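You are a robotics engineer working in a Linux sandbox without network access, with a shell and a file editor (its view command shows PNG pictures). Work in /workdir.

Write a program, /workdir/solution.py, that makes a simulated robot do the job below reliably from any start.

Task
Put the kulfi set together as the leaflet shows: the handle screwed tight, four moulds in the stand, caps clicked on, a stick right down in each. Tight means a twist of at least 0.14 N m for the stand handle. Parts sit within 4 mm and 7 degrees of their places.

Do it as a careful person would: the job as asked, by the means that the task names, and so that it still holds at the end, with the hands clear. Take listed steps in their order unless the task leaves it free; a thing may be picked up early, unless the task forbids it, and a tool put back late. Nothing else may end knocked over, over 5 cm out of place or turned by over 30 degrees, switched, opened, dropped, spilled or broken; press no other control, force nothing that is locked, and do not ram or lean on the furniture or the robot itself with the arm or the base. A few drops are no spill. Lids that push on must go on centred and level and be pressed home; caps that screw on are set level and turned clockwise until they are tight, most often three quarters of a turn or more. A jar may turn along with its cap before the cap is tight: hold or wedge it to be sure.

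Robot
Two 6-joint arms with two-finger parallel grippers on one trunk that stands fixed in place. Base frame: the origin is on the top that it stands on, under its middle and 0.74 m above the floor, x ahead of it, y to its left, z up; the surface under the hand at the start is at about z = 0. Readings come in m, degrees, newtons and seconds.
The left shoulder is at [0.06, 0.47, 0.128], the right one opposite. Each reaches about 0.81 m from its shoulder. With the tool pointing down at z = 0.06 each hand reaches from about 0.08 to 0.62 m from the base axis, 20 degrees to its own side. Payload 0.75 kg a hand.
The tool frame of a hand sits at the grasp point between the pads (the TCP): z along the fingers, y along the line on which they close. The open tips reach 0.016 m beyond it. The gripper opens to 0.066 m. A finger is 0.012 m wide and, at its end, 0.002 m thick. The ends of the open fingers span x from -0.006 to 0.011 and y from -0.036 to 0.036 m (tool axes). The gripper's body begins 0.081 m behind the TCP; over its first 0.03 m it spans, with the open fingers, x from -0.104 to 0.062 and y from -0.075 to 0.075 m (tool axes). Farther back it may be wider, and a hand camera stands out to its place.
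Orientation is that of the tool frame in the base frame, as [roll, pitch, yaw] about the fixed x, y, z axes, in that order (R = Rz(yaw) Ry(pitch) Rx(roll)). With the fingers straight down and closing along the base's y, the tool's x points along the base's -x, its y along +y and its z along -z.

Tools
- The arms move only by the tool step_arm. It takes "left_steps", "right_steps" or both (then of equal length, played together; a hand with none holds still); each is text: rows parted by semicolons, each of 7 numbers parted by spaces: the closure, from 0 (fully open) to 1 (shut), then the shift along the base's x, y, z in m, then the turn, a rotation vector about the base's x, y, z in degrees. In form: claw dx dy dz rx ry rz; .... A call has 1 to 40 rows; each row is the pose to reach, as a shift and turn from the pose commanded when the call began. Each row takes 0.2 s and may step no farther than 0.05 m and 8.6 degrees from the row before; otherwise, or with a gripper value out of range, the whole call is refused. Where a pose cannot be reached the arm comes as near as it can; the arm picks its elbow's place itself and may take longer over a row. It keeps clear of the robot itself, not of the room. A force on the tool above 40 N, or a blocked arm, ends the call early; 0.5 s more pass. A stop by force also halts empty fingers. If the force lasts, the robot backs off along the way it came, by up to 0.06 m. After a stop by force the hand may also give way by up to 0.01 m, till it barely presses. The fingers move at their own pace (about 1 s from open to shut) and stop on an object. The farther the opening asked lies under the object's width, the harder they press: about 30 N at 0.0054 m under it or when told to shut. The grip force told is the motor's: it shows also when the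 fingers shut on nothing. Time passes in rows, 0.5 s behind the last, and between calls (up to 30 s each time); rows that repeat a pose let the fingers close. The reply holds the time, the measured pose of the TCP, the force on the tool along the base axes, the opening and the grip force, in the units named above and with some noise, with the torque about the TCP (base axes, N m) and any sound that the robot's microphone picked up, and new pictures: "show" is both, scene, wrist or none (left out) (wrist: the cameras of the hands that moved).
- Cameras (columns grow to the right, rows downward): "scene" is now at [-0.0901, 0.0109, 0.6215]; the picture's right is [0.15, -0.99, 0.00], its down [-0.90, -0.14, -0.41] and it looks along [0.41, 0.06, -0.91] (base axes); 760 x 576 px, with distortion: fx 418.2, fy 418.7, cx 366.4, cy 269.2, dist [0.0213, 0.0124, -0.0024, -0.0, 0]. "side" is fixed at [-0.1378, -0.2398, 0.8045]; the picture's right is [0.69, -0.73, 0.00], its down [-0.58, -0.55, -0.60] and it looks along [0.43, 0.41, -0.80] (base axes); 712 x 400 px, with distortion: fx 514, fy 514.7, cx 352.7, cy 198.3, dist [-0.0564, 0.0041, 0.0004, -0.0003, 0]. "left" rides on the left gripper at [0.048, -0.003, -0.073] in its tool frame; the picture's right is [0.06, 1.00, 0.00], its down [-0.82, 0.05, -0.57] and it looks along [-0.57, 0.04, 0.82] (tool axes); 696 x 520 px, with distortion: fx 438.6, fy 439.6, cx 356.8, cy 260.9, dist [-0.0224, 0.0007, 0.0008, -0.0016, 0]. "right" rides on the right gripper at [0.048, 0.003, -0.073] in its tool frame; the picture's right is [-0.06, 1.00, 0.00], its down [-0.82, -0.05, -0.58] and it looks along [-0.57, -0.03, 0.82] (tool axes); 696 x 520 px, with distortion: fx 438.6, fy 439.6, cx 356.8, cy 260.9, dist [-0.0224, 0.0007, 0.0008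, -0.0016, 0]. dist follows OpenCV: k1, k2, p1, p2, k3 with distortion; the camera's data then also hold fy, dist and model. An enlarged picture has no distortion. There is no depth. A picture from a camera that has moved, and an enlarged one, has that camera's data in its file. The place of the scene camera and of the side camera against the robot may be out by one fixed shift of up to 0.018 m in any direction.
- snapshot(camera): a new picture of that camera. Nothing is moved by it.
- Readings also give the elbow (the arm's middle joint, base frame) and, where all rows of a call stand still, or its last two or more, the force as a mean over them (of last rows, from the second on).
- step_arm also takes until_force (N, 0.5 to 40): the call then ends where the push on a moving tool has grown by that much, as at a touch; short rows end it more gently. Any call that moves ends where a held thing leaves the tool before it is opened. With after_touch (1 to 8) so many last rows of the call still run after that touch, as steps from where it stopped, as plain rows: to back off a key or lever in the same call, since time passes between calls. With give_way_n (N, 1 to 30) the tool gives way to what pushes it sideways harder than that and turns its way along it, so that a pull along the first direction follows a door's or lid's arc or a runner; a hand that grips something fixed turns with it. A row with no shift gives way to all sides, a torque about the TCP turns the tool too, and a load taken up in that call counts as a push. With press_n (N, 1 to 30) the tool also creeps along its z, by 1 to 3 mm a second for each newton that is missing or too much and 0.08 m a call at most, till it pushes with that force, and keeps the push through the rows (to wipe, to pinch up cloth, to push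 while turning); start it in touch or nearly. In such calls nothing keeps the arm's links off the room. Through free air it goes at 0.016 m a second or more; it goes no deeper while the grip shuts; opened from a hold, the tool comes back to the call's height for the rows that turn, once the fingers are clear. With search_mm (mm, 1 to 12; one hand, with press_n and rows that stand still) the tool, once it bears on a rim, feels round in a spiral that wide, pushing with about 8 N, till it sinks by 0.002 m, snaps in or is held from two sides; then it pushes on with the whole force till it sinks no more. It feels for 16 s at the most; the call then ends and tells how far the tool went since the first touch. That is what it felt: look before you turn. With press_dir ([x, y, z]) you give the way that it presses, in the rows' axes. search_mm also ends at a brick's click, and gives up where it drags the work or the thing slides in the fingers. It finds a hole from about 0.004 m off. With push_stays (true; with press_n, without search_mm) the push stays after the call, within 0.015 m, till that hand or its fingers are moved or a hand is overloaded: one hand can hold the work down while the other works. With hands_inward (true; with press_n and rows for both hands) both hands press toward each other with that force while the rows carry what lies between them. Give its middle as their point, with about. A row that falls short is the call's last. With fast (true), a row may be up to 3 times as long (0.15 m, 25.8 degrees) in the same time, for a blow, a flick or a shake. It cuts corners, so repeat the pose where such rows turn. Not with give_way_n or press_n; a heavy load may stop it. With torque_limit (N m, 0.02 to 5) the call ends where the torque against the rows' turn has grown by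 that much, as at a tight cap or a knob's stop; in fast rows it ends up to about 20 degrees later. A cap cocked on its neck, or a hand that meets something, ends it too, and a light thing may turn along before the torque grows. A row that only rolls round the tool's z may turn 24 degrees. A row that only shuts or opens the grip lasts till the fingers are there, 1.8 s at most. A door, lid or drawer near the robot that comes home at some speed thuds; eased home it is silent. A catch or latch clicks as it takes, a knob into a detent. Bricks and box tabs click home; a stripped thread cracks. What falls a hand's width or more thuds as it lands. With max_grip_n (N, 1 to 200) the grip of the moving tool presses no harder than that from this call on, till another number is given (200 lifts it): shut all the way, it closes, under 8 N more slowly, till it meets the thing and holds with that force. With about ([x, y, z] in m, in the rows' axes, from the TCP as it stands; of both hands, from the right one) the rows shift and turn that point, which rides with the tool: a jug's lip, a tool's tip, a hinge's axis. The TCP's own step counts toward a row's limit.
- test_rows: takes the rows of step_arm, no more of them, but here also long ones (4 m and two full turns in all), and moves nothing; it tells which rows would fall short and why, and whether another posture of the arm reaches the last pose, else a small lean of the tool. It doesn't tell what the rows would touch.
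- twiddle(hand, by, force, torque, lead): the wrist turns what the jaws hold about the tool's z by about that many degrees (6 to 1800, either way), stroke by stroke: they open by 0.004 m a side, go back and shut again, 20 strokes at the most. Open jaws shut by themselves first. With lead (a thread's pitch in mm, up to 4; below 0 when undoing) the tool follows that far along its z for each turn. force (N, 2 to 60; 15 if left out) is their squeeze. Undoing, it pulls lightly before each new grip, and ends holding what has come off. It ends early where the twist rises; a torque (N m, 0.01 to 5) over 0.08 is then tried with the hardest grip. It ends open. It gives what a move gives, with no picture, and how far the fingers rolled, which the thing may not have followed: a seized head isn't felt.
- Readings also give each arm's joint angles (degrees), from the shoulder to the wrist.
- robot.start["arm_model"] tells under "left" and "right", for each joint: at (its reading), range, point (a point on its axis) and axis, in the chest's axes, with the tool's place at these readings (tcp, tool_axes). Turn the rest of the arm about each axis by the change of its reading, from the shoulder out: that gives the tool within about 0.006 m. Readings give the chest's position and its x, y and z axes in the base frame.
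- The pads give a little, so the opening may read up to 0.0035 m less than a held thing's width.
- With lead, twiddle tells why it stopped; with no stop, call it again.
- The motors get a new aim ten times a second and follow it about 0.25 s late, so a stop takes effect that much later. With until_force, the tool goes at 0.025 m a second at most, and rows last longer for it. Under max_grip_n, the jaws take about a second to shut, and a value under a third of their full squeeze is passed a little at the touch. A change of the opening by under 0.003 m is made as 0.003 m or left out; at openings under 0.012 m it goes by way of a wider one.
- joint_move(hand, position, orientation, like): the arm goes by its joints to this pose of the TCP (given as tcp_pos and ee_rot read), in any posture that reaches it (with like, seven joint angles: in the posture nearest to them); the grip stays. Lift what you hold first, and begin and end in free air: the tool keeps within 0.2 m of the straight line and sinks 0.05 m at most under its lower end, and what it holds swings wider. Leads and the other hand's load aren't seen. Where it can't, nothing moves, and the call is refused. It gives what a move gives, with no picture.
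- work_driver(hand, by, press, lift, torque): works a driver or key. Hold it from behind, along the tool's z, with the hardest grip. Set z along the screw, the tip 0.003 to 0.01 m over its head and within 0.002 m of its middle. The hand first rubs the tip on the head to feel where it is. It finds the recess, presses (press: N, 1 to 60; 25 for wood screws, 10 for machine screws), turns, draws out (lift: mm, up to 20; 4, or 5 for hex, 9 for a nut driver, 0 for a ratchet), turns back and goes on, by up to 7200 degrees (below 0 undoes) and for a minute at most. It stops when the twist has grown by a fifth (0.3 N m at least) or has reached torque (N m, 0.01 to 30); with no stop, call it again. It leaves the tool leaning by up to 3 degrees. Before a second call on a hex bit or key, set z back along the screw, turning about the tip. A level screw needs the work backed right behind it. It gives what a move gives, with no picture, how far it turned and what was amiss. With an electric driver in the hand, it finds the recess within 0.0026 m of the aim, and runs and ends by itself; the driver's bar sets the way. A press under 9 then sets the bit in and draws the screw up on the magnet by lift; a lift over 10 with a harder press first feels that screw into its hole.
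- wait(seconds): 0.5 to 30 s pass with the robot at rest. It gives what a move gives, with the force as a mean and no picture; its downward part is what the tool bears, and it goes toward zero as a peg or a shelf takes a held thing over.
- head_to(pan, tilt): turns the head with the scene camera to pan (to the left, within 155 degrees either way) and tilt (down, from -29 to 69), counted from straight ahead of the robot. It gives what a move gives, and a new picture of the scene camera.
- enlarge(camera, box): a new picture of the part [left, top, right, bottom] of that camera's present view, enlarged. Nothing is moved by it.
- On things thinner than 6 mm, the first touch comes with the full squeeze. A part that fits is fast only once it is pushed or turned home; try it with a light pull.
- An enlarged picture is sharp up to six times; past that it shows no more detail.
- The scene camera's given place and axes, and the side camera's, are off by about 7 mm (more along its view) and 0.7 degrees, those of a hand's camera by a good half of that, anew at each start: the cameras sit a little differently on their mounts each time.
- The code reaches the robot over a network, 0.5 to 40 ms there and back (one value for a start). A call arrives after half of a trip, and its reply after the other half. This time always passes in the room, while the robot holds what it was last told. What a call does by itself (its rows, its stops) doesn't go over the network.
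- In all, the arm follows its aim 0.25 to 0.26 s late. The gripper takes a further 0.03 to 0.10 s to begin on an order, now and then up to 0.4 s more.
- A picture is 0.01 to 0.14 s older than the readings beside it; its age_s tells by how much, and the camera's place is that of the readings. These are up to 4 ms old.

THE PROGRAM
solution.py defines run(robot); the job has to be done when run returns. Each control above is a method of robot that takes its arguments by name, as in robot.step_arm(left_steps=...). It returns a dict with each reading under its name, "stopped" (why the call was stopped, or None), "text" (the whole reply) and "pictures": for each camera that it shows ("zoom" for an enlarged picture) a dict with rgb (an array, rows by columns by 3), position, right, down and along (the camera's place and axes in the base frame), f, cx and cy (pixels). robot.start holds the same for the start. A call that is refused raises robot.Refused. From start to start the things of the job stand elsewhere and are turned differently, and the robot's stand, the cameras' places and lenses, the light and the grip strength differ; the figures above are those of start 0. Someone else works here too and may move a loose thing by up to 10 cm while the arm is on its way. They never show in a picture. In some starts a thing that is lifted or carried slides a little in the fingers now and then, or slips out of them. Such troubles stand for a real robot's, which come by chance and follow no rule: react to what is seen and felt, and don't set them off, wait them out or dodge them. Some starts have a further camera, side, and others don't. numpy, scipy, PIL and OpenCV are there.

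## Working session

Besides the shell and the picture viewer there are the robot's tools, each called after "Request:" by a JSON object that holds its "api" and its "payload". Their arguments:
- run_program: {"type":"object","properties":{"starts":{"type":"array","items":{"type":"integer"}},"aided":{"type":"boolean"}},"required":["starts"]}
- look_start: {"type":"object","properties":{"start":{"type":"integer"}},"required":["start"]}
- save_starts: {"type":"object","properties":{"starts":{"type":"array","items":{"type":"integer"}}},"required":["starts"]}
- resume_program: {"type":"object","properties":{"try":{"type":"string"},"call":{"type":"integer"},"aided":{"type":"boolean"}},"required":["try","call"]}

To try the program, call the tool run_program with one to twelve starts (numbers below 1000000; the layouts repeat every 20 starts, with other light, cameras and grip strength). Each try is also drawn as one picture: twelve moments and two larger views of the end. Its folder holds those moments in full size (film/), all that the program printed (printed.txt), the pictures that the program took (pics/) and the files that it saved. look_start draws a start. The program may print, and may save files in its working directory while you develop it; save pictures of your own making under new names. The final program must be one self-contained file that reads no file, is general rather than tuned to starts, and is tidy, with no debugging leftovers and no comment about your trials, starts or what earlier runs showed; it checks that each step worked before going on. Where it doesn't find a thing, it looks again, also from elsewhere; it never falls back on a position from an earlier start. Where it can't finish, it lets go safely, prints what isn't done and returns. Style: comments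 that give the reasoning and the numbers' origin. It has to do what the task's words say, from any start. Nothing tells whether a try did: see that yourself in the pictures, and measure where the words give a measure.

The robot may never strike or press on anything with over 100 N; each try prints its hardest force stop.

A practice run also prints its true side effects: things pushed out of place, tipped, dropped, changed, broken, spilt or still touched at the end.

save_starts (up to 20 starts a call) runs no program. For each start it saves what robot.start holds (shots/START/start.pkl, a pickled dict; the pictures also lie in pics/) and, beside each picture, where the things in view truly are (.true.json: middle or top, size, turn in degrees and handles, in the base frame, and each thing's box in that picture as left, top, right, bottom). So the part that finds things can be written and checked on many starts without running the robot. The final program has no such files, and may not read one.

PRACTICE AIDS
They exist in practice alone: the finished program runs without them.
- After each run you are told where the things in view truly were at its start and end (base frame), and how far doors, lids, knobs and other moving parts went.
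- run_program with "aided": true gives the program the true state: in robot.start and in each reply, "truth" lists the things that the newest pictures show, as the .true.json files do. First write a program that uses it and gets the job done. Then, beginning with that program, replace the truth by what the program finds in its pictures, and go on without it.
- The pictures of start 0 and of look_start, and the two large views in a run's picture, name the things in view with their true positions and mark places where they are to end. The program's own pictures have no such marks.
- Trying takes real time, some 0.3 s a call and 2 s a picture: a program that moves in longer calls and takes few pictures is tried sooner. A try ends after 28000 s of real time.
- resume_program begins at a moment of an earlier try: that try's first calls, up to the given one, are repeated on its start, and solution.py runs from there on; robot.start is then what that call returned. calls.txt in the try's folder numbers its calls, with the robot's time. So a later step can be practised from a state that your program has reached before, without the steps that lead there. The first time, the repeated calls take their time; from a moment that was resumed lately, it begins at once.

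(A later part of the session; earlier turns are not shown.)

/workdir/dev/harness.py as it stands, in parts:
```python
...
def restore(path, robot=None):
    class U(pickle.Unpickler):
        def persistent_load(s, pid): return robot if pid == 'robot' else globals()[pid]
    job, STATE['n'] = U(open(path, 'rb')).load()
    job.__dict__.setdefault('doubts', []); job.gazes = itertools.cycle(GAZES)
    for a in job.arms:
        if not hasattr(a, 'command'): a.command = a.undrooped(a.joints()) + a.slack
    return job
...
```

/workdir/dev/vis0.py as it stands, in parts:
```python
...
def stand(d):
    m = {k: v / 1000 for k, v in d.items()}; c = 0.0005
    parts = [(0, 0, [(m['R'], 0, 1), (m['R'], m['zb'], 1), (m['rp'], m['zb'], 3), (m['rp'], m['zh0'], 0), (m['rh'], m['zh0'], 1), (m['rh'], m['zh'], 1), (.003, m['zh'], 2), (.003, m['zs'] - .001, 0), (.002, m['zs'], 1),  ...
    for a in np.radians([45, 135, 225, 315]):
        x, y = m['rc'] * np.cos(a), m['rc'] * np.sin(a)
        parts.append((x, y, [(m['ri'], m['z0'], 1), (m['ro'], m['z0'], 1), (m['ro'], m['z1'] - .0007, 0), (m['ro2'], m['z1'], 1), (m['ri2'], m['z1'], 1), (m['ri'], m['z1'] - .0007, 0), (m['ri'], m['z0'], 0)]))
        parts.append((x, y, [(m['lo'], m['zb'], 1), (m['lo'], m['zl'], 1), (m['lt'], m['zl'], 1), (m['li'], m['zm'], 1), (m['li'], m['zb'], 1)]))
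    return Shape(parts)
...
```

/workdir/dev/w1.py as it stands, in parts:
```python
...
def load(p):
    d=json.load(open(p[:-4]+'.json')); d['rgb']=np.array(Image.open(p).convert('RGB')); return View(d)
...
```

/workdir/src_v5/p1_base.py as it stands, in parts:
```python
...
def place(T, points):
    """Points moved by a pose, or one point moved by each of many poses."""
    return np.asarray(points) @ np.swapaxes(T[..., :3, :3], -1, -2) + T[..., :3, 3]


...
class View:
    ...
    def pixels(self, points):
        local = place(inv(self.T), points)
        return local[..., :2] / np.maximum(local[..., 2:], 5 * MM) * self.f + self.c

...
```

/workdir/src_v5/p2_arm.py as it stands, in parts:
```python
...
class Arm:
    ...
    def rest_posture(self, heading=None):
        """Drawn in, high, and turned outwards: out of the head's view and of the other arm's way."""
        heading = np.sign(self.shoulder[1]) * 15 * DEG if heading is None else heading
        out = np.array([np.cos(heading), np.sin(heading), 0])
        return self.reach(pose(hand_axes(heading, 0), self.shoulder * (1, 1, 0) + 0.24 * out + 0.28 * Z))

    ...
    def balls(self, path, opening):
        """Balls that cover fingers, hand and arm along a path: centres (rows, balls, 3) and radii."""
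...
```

```bash
cd /workdir; cat > dev/w2.py <<'P'
import sys; sys.path.insert(0,'/workdir/dev')
from harness import *
for run in sorted(glob.glob('/workdir/runs/02[3567]_start*')):
    cks=sorted(glob.glob(run+'/ck_*.pkl'),key=lambda s:int(s.split('_')[-1][:-4]))
    if not cks: continue
    job=restore(cks[0])
    f=open(run+'/all.pkl','rb'); Q={'left':[], 'right':[]}; hard=set()
    while True:
        try: name,k,r=pickle.load(f)
        except EOFError: break
        for s in Q:
            if s+'_joint angles' in r: Q[s].append(np.array(r[s+'_joint angles'])[JOINTS]*DEG)
        hard|={l for l in r.get('text','').split('\n') if 'leant' in l or 'hardest' in l}
    out=[]
    for arm in job.arms:
        c,rad=arm.balls(np.array(Q[arm.side]),OPEN)
        rc,_=arm.balls(arm.rest_posture(),OPEN)
        far=c[...,0]+rad>0.33
        out.append(f"{arm.side} |y| {(np.abs(c[...,1])+rad).max():.3f} (rest {(np.abs(rc[...,1])+rad).max():.3f}) x {(c[...,0]+rad).max():.3f} xmin {(c[...,0]-rad).min():.3f} z {(c[...,2]+rad).max():.3f} zfar {(c[...,2]+rad)[far].max():.3f}")
    print(run[-12:], f'{job.room.stand.T[0,3]:.2f} {job.room.stand.T[1,3]:+.2f}', *out, hard or '')
P
python dev/w2.py
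```

```text
023_start120 0.31 +0.12 left |y| 0.617 (rest 0.614) x 0.548 xmin -0.202 z 0.528 zfar 0.528 right |y| 0.615 (rest 0.614) x 0.508 xmin -0.041 z 0.527 zfar 0.527 
023_start121 0.31 +0.19 left |y| 0.614 (rest 0.614) x 0.593 xmin -0.101 z 0.528 zfar 0.528 right |y| 0.616 (rest 0.614) x 0.504 xmin -0.041 z 0.528 zfar 0.528 
023_start122 0.36 -0.05 left |y| 0.617 (rest 0.614) x 0.608 xmin -0.038 z 0.527 zfar 0.527 right |y| 0.614 (rest 0.614) x 0.587 xmin -0.041 z 0.546 zfar 0.546 
023_start123 0.30 +0.07 left |y| 0.615 (rest 0.614) x 0.592 xmin -0.048 z 0.532 zfar 0.532 right |y| 0.618 (rest 0.614) x 0.493 xmin -0.041 z 0.527 zfar 0.527 
023_start124 0.31 +0.06 left |y| 0.614 (rest 0.614) x 0.555 xmin -0.041 z 0.528 zfar 0.528 right |y| 0.615 (rest 0.614) x 0.476 xmin -0.040 z 0.527 zfar 0.527 
023_start125 0.36 +0.19 left |y| 0.616 (rest 0.614) x 0.639 xmin -0.094 z 0.529 zfar 0.529 right |y| 0.616 (rest 0.614) x 0.543 xmin -0.040 z 0.529 zfar 0.529 
023_start126 0.31 +0.05 left |y| 0.615 (rest 0.614) x 0.542 xmin -0.043 z 0.526 zfar 0.526 right |y| 0.615 (rest 0.614) x 0.484 xmin -0.040 z 0.528 zfar 0.528 
023_start127 0.36 +0.06 left |y| 0.616 (rest 0.614) x 0.602 xmin -0.040 z 0.528 zfar 0.528 right |y| 0.615 (rest 0.614) x 0.527 xmin -0.041 z 0.528 zfar 0.528 
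023_start128 0.26 +0.03 left |y| 0.681 (rest 0.614) x 0.601 xmin -0.137 z 0.532 zfar 0.532 right |y| 0.616 (rest 0.614) x 0.572 xmin -0.154 z 0.531 zfar 0.531 
023_start129 0.37 +0.10 left |y| 0.616 (rest 0.614) x 0.605 xmin -0.039 z 0.529 zfar 0.529 right |y| 0.616 (rest 0.614) x 0.540 xmin -0.039 z 0.528 zfar 0.528 
023_start130 0.30 +0.05 left |y| 0.615 (rest 0.614) x 0.552 xmin -0.041 z 0.528 zfar 0.528 right |y| 0.616 (rest 0.614) x 0.513 xmin -0.070 z 0.529 zfar 0.529 
023_start131 0.36 -0.06 left |y| 0.619 (rest 0.614) x 0.575 xmin -0.041 z 0.527 zfar 0.527 right |y| 0.616 (rest 0.614) x 0.584 xmin -0.042 z 0.583 zfar 0.583 
025_start132 0.36 +0.13 left |y| 0.721 (rest 0.614) x 0.610 xmin -0.114 z 0.528 zfar 0.528 right |y| 0.718 (rest 0.614) x 0.620 xmin -0.099 z 0.529 zfar 0.529 
025_start133 0.25 +0.03 left |y| 0.666 (rest 0.614) x 0.515 xmin -0.111 z 0.529 zfar 0.529 right |y| 0.615 (rest 0.614) x 0.434 xmin -0.060 z 0.559 zfar 0.559 
025_start134 0.32 +0.17 left |y| 0.640 (rest 0.614) x 0.555 xmin -0.103 z 0.528 zfar 0.528 right |y| 0.616 (rest 0.614) x 0.508 xmin -0.045 z 0.529 zfar 0.529 
025_start135 0.30 +0.06 left |y| 0.616 (rest 0.614) x 0.500 xmin -0.057 z 0.527 zfar 0.527 right |y| 0.616 (rest 0.614) x 0.491 xmin -0.043 z 0.528 zfar 0.528 
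025_start136 0.36 +0.19 left |y| 0.618 (rest 0.614) x 0.631 xmin -0.076 z 0.528 zfar 0.528 right |y| 0.615 (rest 0.614) x 0.549 xmin -0.042 z 0.529 zfar 0.529 
025_start137 0.37 +0.09 left |y| 0.630 (rest 0.614) x 0.651 xmin -0.065 z 0.548 zfar 0.548 right |y| 0.711 (rest 0.614) x 0.621 xmin -0.185 z 0.529 zfar 0.529 
025_start138 0.36 +0.02 left |y| 0.615 (rest 0.614) x 0.610 xmin -0.040 z 0.528 zfar 0.528 right |y| 0.615 (rest 0.614) x 0.592 xmin -0.040 z 0.527 zfar 0.527 
025_start139 0.31 +0.07 left |y| 0.616 (rest 0.614) x 0.560 xmin -0.106 z 0.530 zfar 0.530 right |y| 0.678 (rest 0.614) x 0.580 xmin -0.178 z 0.528 zfar 0.528 
025_start145 0.36 +0.19 left |y| 0.616 (rest 0.614) x 0.601 xmin -0.093 z 0.528 zfar 0.528 right |y| 0.616 (rest 0.614) x 0.544 xmin -0.041 z 0.529 zfar 0.529 
025_start147 0.36 +0.06 left |y| 0.617 (rest 0.614) x 0.605 xmin -0.041 z 0.529 zfar 0.529 right |y| 0.615 (rest 0.614) x 0.537 xmin -0.041 z 0.529 zfar 0.529 
026_start240 0.31 +0.12 left |y| 0.617 (rest 0.614) x 0.548 xmin -0.054 z 0.529 zfar 0.529 right |y| 0.615 (rest 0.614) x 0.507 xmin -0.041 z 0.527 zfar 0.527 
026_start241 0.31 +0.19 left |y| 0.633 (rest 0.614) x 0.590 xmin -0.148 z 0.528 zfar 0.528 right |y| 0.615 (rest 0.614) x 0.506 xmin -0.040 z 0.528 zfar 0.528 
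026_start242 0.36 -0.04 left |y| 0.615 (rest 0.614) x 0.610 xmin -0.039 z 0.527 zfar 0.527 right |y| 0.615 (rest 0.614) x 0.573 xmin -0.042 z 0.550 zfar 0.550 
026_start243 0.30 +0.07 left |y| 0.616 (rest 0.614) x 0.594 xmin -0.043 z 0.528 zfar 0.528 right |y| 0.615 (rest 0.614) x 0.493 xmin -0.043 z 0.528 zfar 0.528 
026_start244 0.31 +0.06 left |y| 0.616 (rest 0.614) x 0.554 xmin -0.050 z 0.529 zfar 0.529 right |y| 0.616 (rest 0.614) x 0.478 xmin -0.040 z 0.529 zfar 0.529 
026_start245 0.36 +0.19 left |y| 0.617 (rest 0.614) x 0.638 xmin -0.067 z 0.528 zfar 0.528 right |y| 0.615 (rest 0.614) x 0.544 xmin -0.040 z 0.528 zfar 0.528 
026_start246 0.31 +0.05 left |y| 0.615 (rest 0.614) x 0.546 xmin -0.043 z 0.527 zfar 0.527 right |y| 0.615 (rest 0.614) x 0.471 xmin -0.040 z 0.528 zfar 0.528 
026_start247 0.36 +0.06 left |y| 0.616 (rest 0.614) x 0.600 xmin -0.040 z 0.529 zfar 0.529 right |y| 0.616 (rest 0.614) x 0.527 xmin -0.042 z 0.528 zfar 0.528 
027_start137 0.37 +0.09 left |y| 0.616 (rest 0.614) x 0.605 xmin -0.039 z 0.529 zfar 0.529 right |y| 0.615 (rest 0.614) x 0.530 xmin -0.039 z 0.527 zfar 0.527 
027_start139 0.31 +0.07 left |y| 0.712 (rest 0.614) x 0.607 xmin -0.147 z 0.531 zfar 0.531 right |y| 0.777 (rest 0.614) x 0.545 xmin -0.156 z 0.529 zfar 0.529 {'the right forearm leant on something, up to 37 N', 'hardest press of base, trunk or arm so far: 31 N'}
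027_start250 0.30 +0.05 left |y| 0.615 (rest 0.614) x 0.555 xmin -0.040 z 0.528 zfar 0.528 right |y| 0.616 (rest 0.614) x 0.502 xmin -0.085 z 0.528 zfar 0.528 
027_start251 0.36 -0.06 left |y| 0.618 (rest 0.614) x 0.607 xmin -0.042 z 0.527 zfar 0.527 right |y| 0.616 (rest 0.614) x 0.694 xmin -0.042 z 0.567 zfar 0.567 
027_start252 0.36 +0.13 left |y| 0.614 (rest 0.614) x 0.632 xmin -0.041 z 0.528 zfar 0.528 right |y| 0.618 (rest 0.614) x 0.535 xmin -0.042 z 0.530 zfar 0.530 
027_start253 0.25 +0.03 left |y| 0.618 (rest 0.614) x 0.540 xmin -0.107 z 0.528 zfar 0.528 right |y| 0.614 (rest 0.614) x 0.501 xmin -0.042 z 0.528 zfar 0.528 
027_start255 0.30 +0.06 left |y| 0.615 (rest 0.614) x 0.556 xmin -0.050 z 0.531 zfar 0.531 right |y| 0.615 (rest 0.614) x 0.493 xmin -0.042 z 0.555 zfar 0.532 
027_start257 0.37 +0.09 left |y| 0.615 (rest 0.614) x 0.606 xmin -0.059 z 0.529 zfar 0.529 right |y| 0.615 (rest 0.614) x 0.531 xmin -0.057 z 0.606 zfar 0.528 
```

View /workdir/start0/pics/000_side.png

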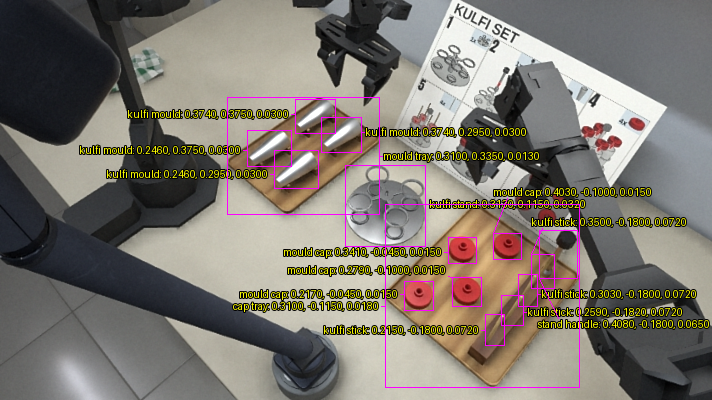

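```bash
cd /workdir; cat > solution.py <<'P'
def run(robot):
    for pan, tilt in ((0, 10), (-50, 20), (55, 20), (-100, 35)):
        robot.head_to(pan=pan, tilt=tilt)
P
```

```text
(no output)
```

Request:
{"api": "run_program", "payload": {"starts": [8], "aided": true}}

```text
start 8: the program ran to its end; ended at 8 s after 4 calls; force stops 0; side effects: none; picture: runs/028_start8/film.png
truly, at the start (base frame, m): kulfi stand middle [0.26, 0.037, 0.032], turned -90.0 degrees; kulfi mould middle [0.196, 0.275, 0.03], turned -90.0 degrees; kulfi stick middle [0.159, -0.291, 0.072], turned -86.0 degrees; kulfi mould middle [0.196, 0.195, 0.03], turned -90.0 degrees; kulfi stick middle [0.203, -0.289, 0.072], turned -85.0 degrees; kulfi mould middle [0.324, 0.275, 0.03], turned -90.0 degrees; kulfi stick middle [0.246, -0.284, 0.072], turned -86.0 degrees; kulfi mould middle [0.324, 0.195, 0.03], turned -90.0 degrees; kulfi stick middle [0.293, -0.28, 0.072], turned -86.0 degrees; mould cap middle [0.15, -0.156, 0.015], turned -86.0 degrees; mould cap middle [0.216, -0.206, 0.015], turned -86.0 degrees; mould cap middle [0.274, -0.146, 0.015], turned -86.0 degrees; mould cap middle [0.34, -0.196, 0.015], turned -86.0 degrees; stand handle middle [0.351, -0.275, 0.065], turned -86.0 degrees; kulfi leaflet middle [0.513, -0.124, 0.133], turned -91.0 degrees; cap tray middle [0.248, -0.218, 0.018], turned -86.0 degrees
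truly, at the end (base frame, m): kulfi stand middle [0.26, 0.037, 0.032], turned -90.0 degrees; kulfi mould middle [0.196, 0.275, 0.03], turned -90.0 degrees; kulfi stick middle [0.159, -0.291, 0.072], turned -86.0 degrees; kulfi mould middle [0.196, 0.195, 0.03], turned -90.0 degrees; kulfi stick middle [0.203, -0.289, 0.072], turned -85.0 degrees; kulfi mould middle [0.324, 0.275, 0.03], turned -90.0 degrees; kulfi stick middle [0.246, -0.284, 0.072], turned -86.0 degrees; kulfi mould middle [0.324, 0.195, 0.03], turned -90.0 degrees; kulfi stick middle [0.293, -0.28, 0.072], turned -86.0 degrees; mould cap middle [0.15, -0.156, 0.015], turned -86.0 degrees; mould cap middle [0.216, -0.206, 0.015], turned -86.0 degrees; mould cap middle [0.274, -0.146, 0.015], turned -86.0 degrees; mould cap middle [0.34, -0.196, 0.015], turned -86.0 degrees; stand handle middle [0.351, -0.275, 0.065], turned -86.0 degrees; kulfi leaflet middle [0.513, -0.124, 0.133], turned -91.0 degrees; cap tray middle [0.248, -0.218, 0.018], turned -86.0 degrees
```

```bash
cd /workdir; ls runs/028_start8/pics; python - <<'P'
import cv2,glob,numpy as np
f=sorted(glob.glob('/workdir/runs/028_start8/pics/*_scene.png'))[-4:]
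ims=[cv2.imread(x) for x in f]
cv2.imwrite('m.png',np.vstack([np.hstack(ims[:2]),np.hstack(ims[2:])]))
P
```

```text
000_left.json
000_left.png
000_right.json
000_right.png
000_scene.json
000_scene.png
000_side.json
000_side.png
001_scene.json
001_scene.png
002_scene.json
002_scene.png
003_scene.json
003_scene.png
004_scene.json
004_scene.png
```

View /workdir/m.png

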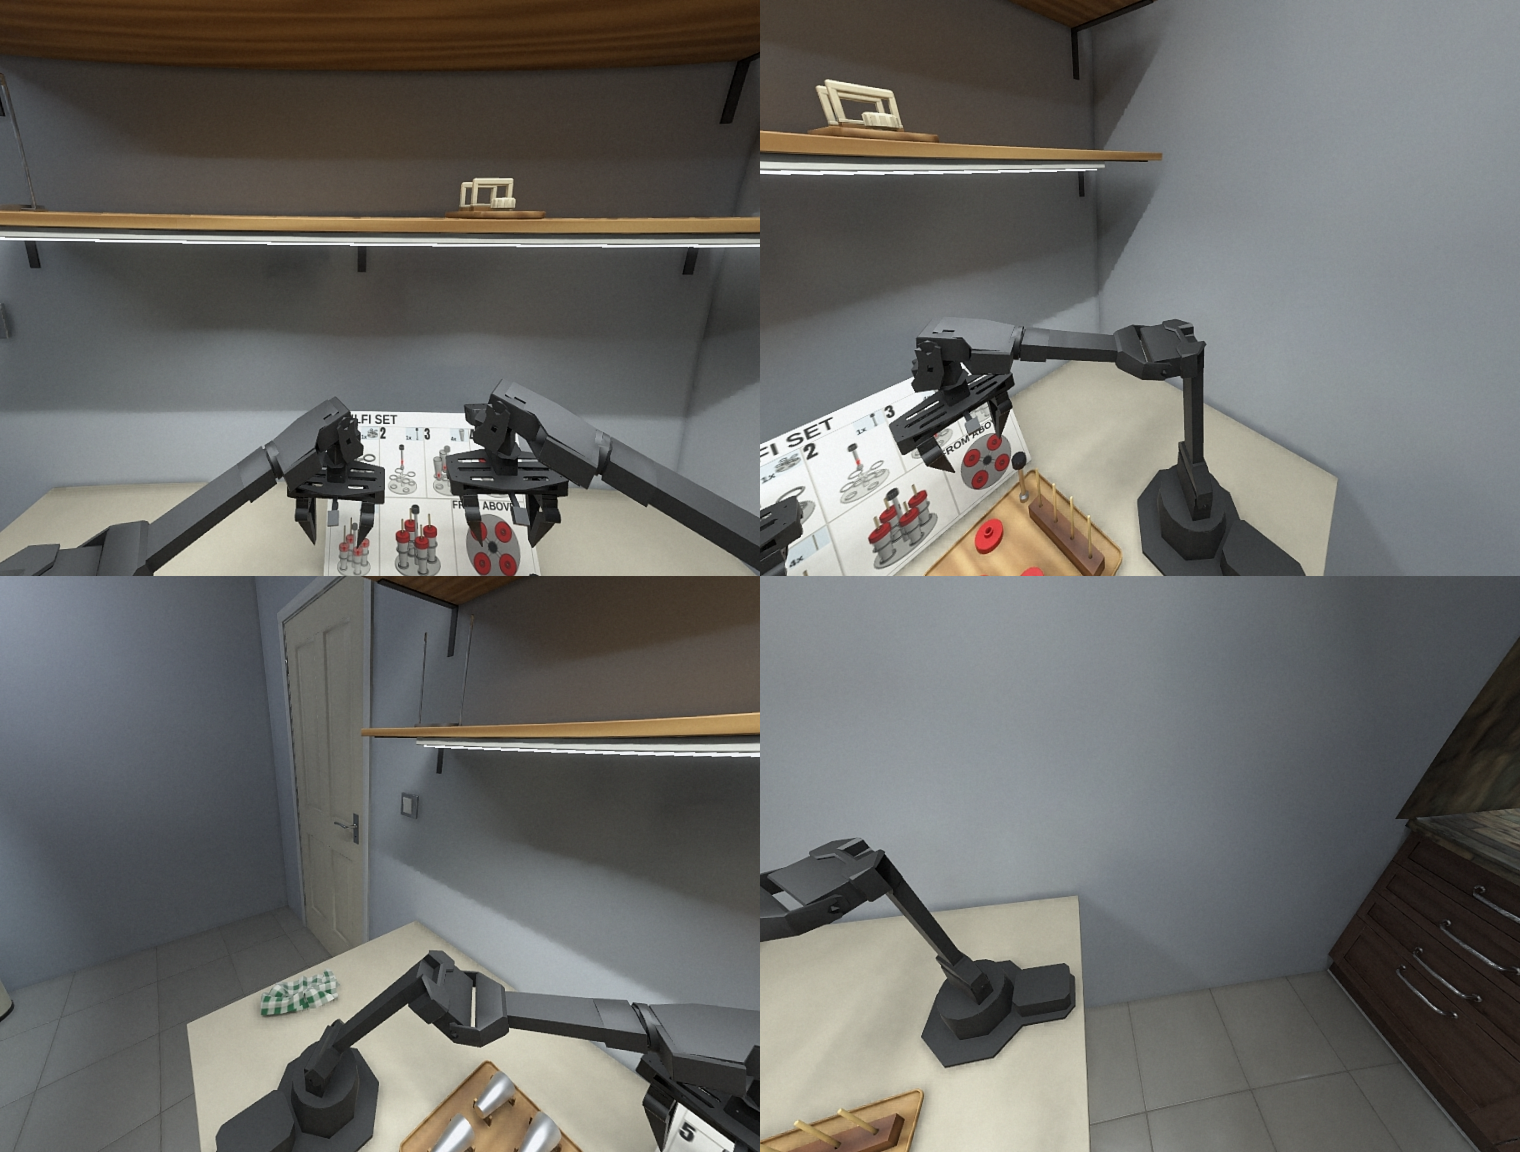

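```bash
cd /workdir; cat runs/028_start8/pics/001_scene.json; echo; cat > dev/w3.py <<'P'
import sys; sys.path.insert(0,'/workdir/dev')
from harness import *
for run in sorted(glob.glob('/workdir/runs/02[36]_start*')+glob.glob('/workdir/runs/025_start13[2-9]')):
    cks=sorted(glob.glob(run+'/ck_*.pkl'),key=lambda s:int(s.split('_')[-1][:-4]))
    job=restore(cks[0]); v=job.head.whole; L=job.room.all('leaflet')[0]
    def edge(P):
        px=v.pixels(P).astype(np.float32); c=cv2.remap(v.rgb,px[None],None,cv2.INTER_LINEAR)[0]
        g=np.linalg.norm(c[4:]-c[:-4],axis=1); return P[2+g.argmax()]
    t=np.linspace(0,1,200)[:,None]; y=L.T[1,3]+0.42
    b=edge(np.array([0.58,y,0])+t*[0.25,0,0]); s=edge(np.array([0.55,-0.6,0])+t*[0,-0.3,0])
    top=place(L.T,[[0,-0.21,0.29],[0,0.21,0.29]])[:,0]
    print(run[-8:], f'back {b[0]:.3f} leaflet top {top.round(3)} skin {place(L.T,LEAFLET.skin)[:,0].max():.3f} diff {b[0]-top.mean():.3f} side {s[1]:.3f} stand y {job.room.stand.T[1,3]:.3f}')
P
python dev/w3.py
```

```text
{"position": [-0.0412, -0.0001, 0.7212], "right": [-0.0008, -1.0, 0.0], "down": [-0.1757, 0.0001, -0.9845], "along": [0.9845, -0.0008, -0.1757], "f": 296.7, "cx": 366.4, "cy": 269.2, "fy": 297.1, "dist": [0.0213, 0.0124, -0.0024, -0.0, 0], "model": "radial", "age_s": 0.078}
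start120 back 0.689 leaflet top [0.609 0.614] skin 0.658 diff 0.078 side -0.843 stand y 0.116
start121 back 0.694 leaflet top [0.605 0.626] skin 0.670 diff 0.079 side -0.868 stand y 0.190
start122 back 0.747 leaflet top [0.669 0.654] skin 0.713 diff 0.085 side -0.858 stand y -0.045
start123 back 0.678 leaflet top [0.623 0.626] skin 0.670 diff 0.054 side -0.727 stand y 0.070
start124 back 0.696 leaflet top [0.607 0.624] skin 0.668 diff 0.080 side -0.846 stand y 0.061
start125 back 0.724 leaflet top [0.671 0.679] skin 0.723 diff 0.049 side -0.829 stand y 0.189
start126 back 0.683 leaflet top [0.603 0.602] skin 0.647 diff 0.080 side -0.847 stand y 0.051
start127 back 0.738 leaflet top [0.672 0.673] skin 0.717 diff 0.066 side -0.832 stand y 0.060
start128 back 0.644 leaflet top [0.553 0.563] skin 0.607 diff 0.086 side -0.876 stand y 0.033
start129 back 0.751 leaflet top [0.67  0.677] skin 0.721 diff 0.077 side -0.850 stand y 0.098
start130 back 0.693 leaflet top [0.615 0.62 ] skin 0.664 diff 0.076 side -0.838 stand y 0.046
start131 back 0.747 leaflet top [0.663 0.665] skin 0.708 diff 0.083 side -0.897 stand y -0.056
start132 back 0.756 leaflet top [0.681 0.675] skin 0.725 diff 0.078 side -0.838 stand y 0.132
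start133 back 0.644 leaflet top [0.57  0.575] skin 0.619 diff 0.072 side -0.772 stand y 0.030
start134 back 0.698 leaflet top [0.605 0.609] skin 0.653 diff 0.091 side -0.873 stand y 0.170
start135 back 0.682 leaflet top [0.63  0.624] skin 0.674 diff 0.054 side -0.861 stand y 0.064
start136 back 0.750 leaflet top [0.646 0.656] skin 0.700 diff 0.099 side -0.814 stand y 0.192
start137 back 0.748 leaflet top [0.671 0.679] skin 0.723 diff 0.073 side -0.846 stand y 0.087
start138 back 0.750 leaflet top [0.662 0.683] skin 0.726 diff 0.077 side -0.840 stand y 0.018
start139 back 0.693 leaflet top [0.622 0.627] skin 0.671 diff 0.068 side -0.843 stand y 0.073
start240 back 0.688 leaflet top [0.61  0.613] skin 0.657 diff 0.077 side -0.885 stand y 0.116
start241 back 0.693 leaflet top [0.604 0.626] skin 0.669 diff 0.079 side -0.856 stand y 0.190
start242 back 0.750 leaflet top [0.67  0.658] skin 0.714 diff 0.085 side -0.867 stand y -0.044
start243 back 0.678 leaflet top [0.621 0.63 ] skin 0.674 diff 0.053 side -0.888 stand y 0.070
start244 back 0.696 leaflet top [0.607 0.623] skin 0.667 diff 0.081 side -0.850 stand y 0.061
start245 back 0.740 leaflet top [0.675 0.677] skin 0.721 diff 0.064 side -0.850 stand y 0.189
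start246 back 0.681 leaflet top [0.603 0.605] skin 0.649 diff 0.077 side -0.840 stand y 0.051
start247 back 0.740 leaflet top [0.674 0.67 ] skin 0.718 diff 0.067 side -0.849 stand y 0.059
```

```bash
cd /workdir; cat dev/ed.py; grep -h "\] seated" runs/02[3567]_start*/log.txt | awk '{print $4, $6}' | sort | python -c "
import sys,collections,numpy as np
d=collections.defaultdict(list)
for l in sys.stdin:
    k,s=l.split(); d[k].append(float(s))
for k,v in d.items(): print(k,len(v),np.sort(v)[:40], np.median(v))
"
```

```text
def sub(path, pairs):
    s = open(path).read()
    for a, b in pairs:
        assert s.count(a) == 1, (path, s.count(a), a)
        s = s.replace(a, b)
    open(path, 'w').write(s)
mould 318 [0.34 0.42 0.45 0.66 0.75 0.75 0.76 0.76 0.77 0.77 0.77 0.78 0.78 0.78
 0.78 0.78 0.78 0.78 0.78 0.78 0.78 0.79 0.79 0.79 0.79 0.79 0.79 0.79
 0.79 0.79 0.79 0.79 0.79 0.79 0.79 0.79 0.79 0.79 0.79 0.79] 0.82
stick 217 [0.   0.   0.   0.   0.   0.   0.   0.3  0.39 0.39 0.42 0.44 0.45 0.45
 0.46 0.46 0.49 0.51 0.54 0.55 0.68 0.7  0.71 0.73 0.73 0.73 0.73 0.75
 0.75 0.76 0.76 0.77 0.78 0.78 0.78 0.78 0.79 0.79 0.79 0.79] 0.82
```

```bash
cd /workdir; grep "\] seated" runs/02[3567]_start*/log.txt | awk '$6<0.67' | cut -c6-120
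```

```text
023_start123/log.txt:[692 1241s] seated stick 2 0.3 [-0.2  0.   1.3]mm [-0.5  0.6  0.1]deg
023_start125/log.txt:[671 1183s] seated stick 0 0.0 [0. 0. 0.]mm [ 0. -0. -0.]deg
025_start132/log.txt:[91 188s] seated mould 2 0.66 [-1.5  0.4  0.7]mm [ 0.9  2.4 -0.2]deg
025_start132/log.txt:[232 409s] seated mould 2 0.45 [-1.1 -0.8 -0.3]mm [-0.8  0.9 -0.5]deg
025_start132/log.txt:[615 1252s] seated mould 3 0.34 [-0.3 -1.2  0.5]mm [-0.6  0.8 -0.1]deg
025_start134/log.txt:[749 1294s] seated stick 2 0.51 [ 0.2 -0.8  0.4]mm [-0.4  0.2 -0. ]deg
025_start135/log.txt:[725 1207s] seated stick 2 0.39 [ 0.4 -1.1  0.1]mm [-1.2 -0.3 -0. ]deg
025_start136/log.txt:[710 1135s] seated stick 1 0.0 [0. 0. 0.]mm [-0.  0. -0.]deg
025_start137/log.txt:[655 1212s] seated mould 0 0.42 [ 0.7 -0.8  1.2]mm [3.  0.4 0.4]deg
025_start138/log.txt:[764 1334s] seated stick 1 0.0 [ 0.   0.  -0.3]mm [ 0.1 -0.1  0. ]deg
025_start139/log.txt:[768 1346s] seated stick 0 0.44 [ 0.  -0.5  0.9]mm [-2.  -0.2 -0. ]deg
025_start139/log.txt:[1020 1927s] seated stick 1 0.54 [ 0.4 -0.6 -0.3]mm [-0.8 -0.6  0. ]deg
025_start139/log.txt:[1081 2032s] seated stick 1 0.55 [ 0.5  0.1 -1.9]mm [-0.2 -1.6 -0. ]deg
025_start145/log.txt:[701 1141s] seated stick 0 0.0 [0. 0. 0.]mm [-0.  0. -0.]deg
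026_start245/log.txt:[605 972s] seated stick 0 0.0 [0. 0. 0.]mm [-0.  0.  0.]deg
027_start137/log.txt:[660 1090s] seated stick 0 0.0 [0. 0. 0.]mm [ 0. -0.  0.]deg
027_start255/log.txt:[722 1241s] seated stick 2 0.49 [-0.7  1.8  0.4]mm [1.8 0.9 0.1]deg
027_start255/log.txt:[758 1311s] seated stick 2 0.45 [-0.6  1.5  0.4]mm [1.6 0.8 0.1]deg
027_start255/log.txt:[826 1425s] seated stick 2 0.46 [-0.6  1.9  0.3]mm [1.8 0.7 0.1]deg
027_start255/log.txt:[835 1444s] seated stick 2 0.46 [-0.8  2.4  0.3]mm [2.  0.8 0.1]deg
027_start255/log.txt:[844 1465s] seated stick 2 0.45 [-0.5  1.6  0.2]mm [1.7 0.6 0. ]deg
027_start255/log.txt:[853 1484s] seated stick 2 0.39 [-0.2  0.8 -0.2]mm [ 1.5  0.3 -0. ]deg
027_start255/log.txt:[862 1503s] seated stick 3 0.42 [-0.7  2.   0.5]mm [1.7 0.8 0.2]deg
027_start257/log.txt:[735 1265s] seated stick 1 0.0 [ 0.   0.  -0.2]mm [ 0.2 -0.1  0. ]deg
```

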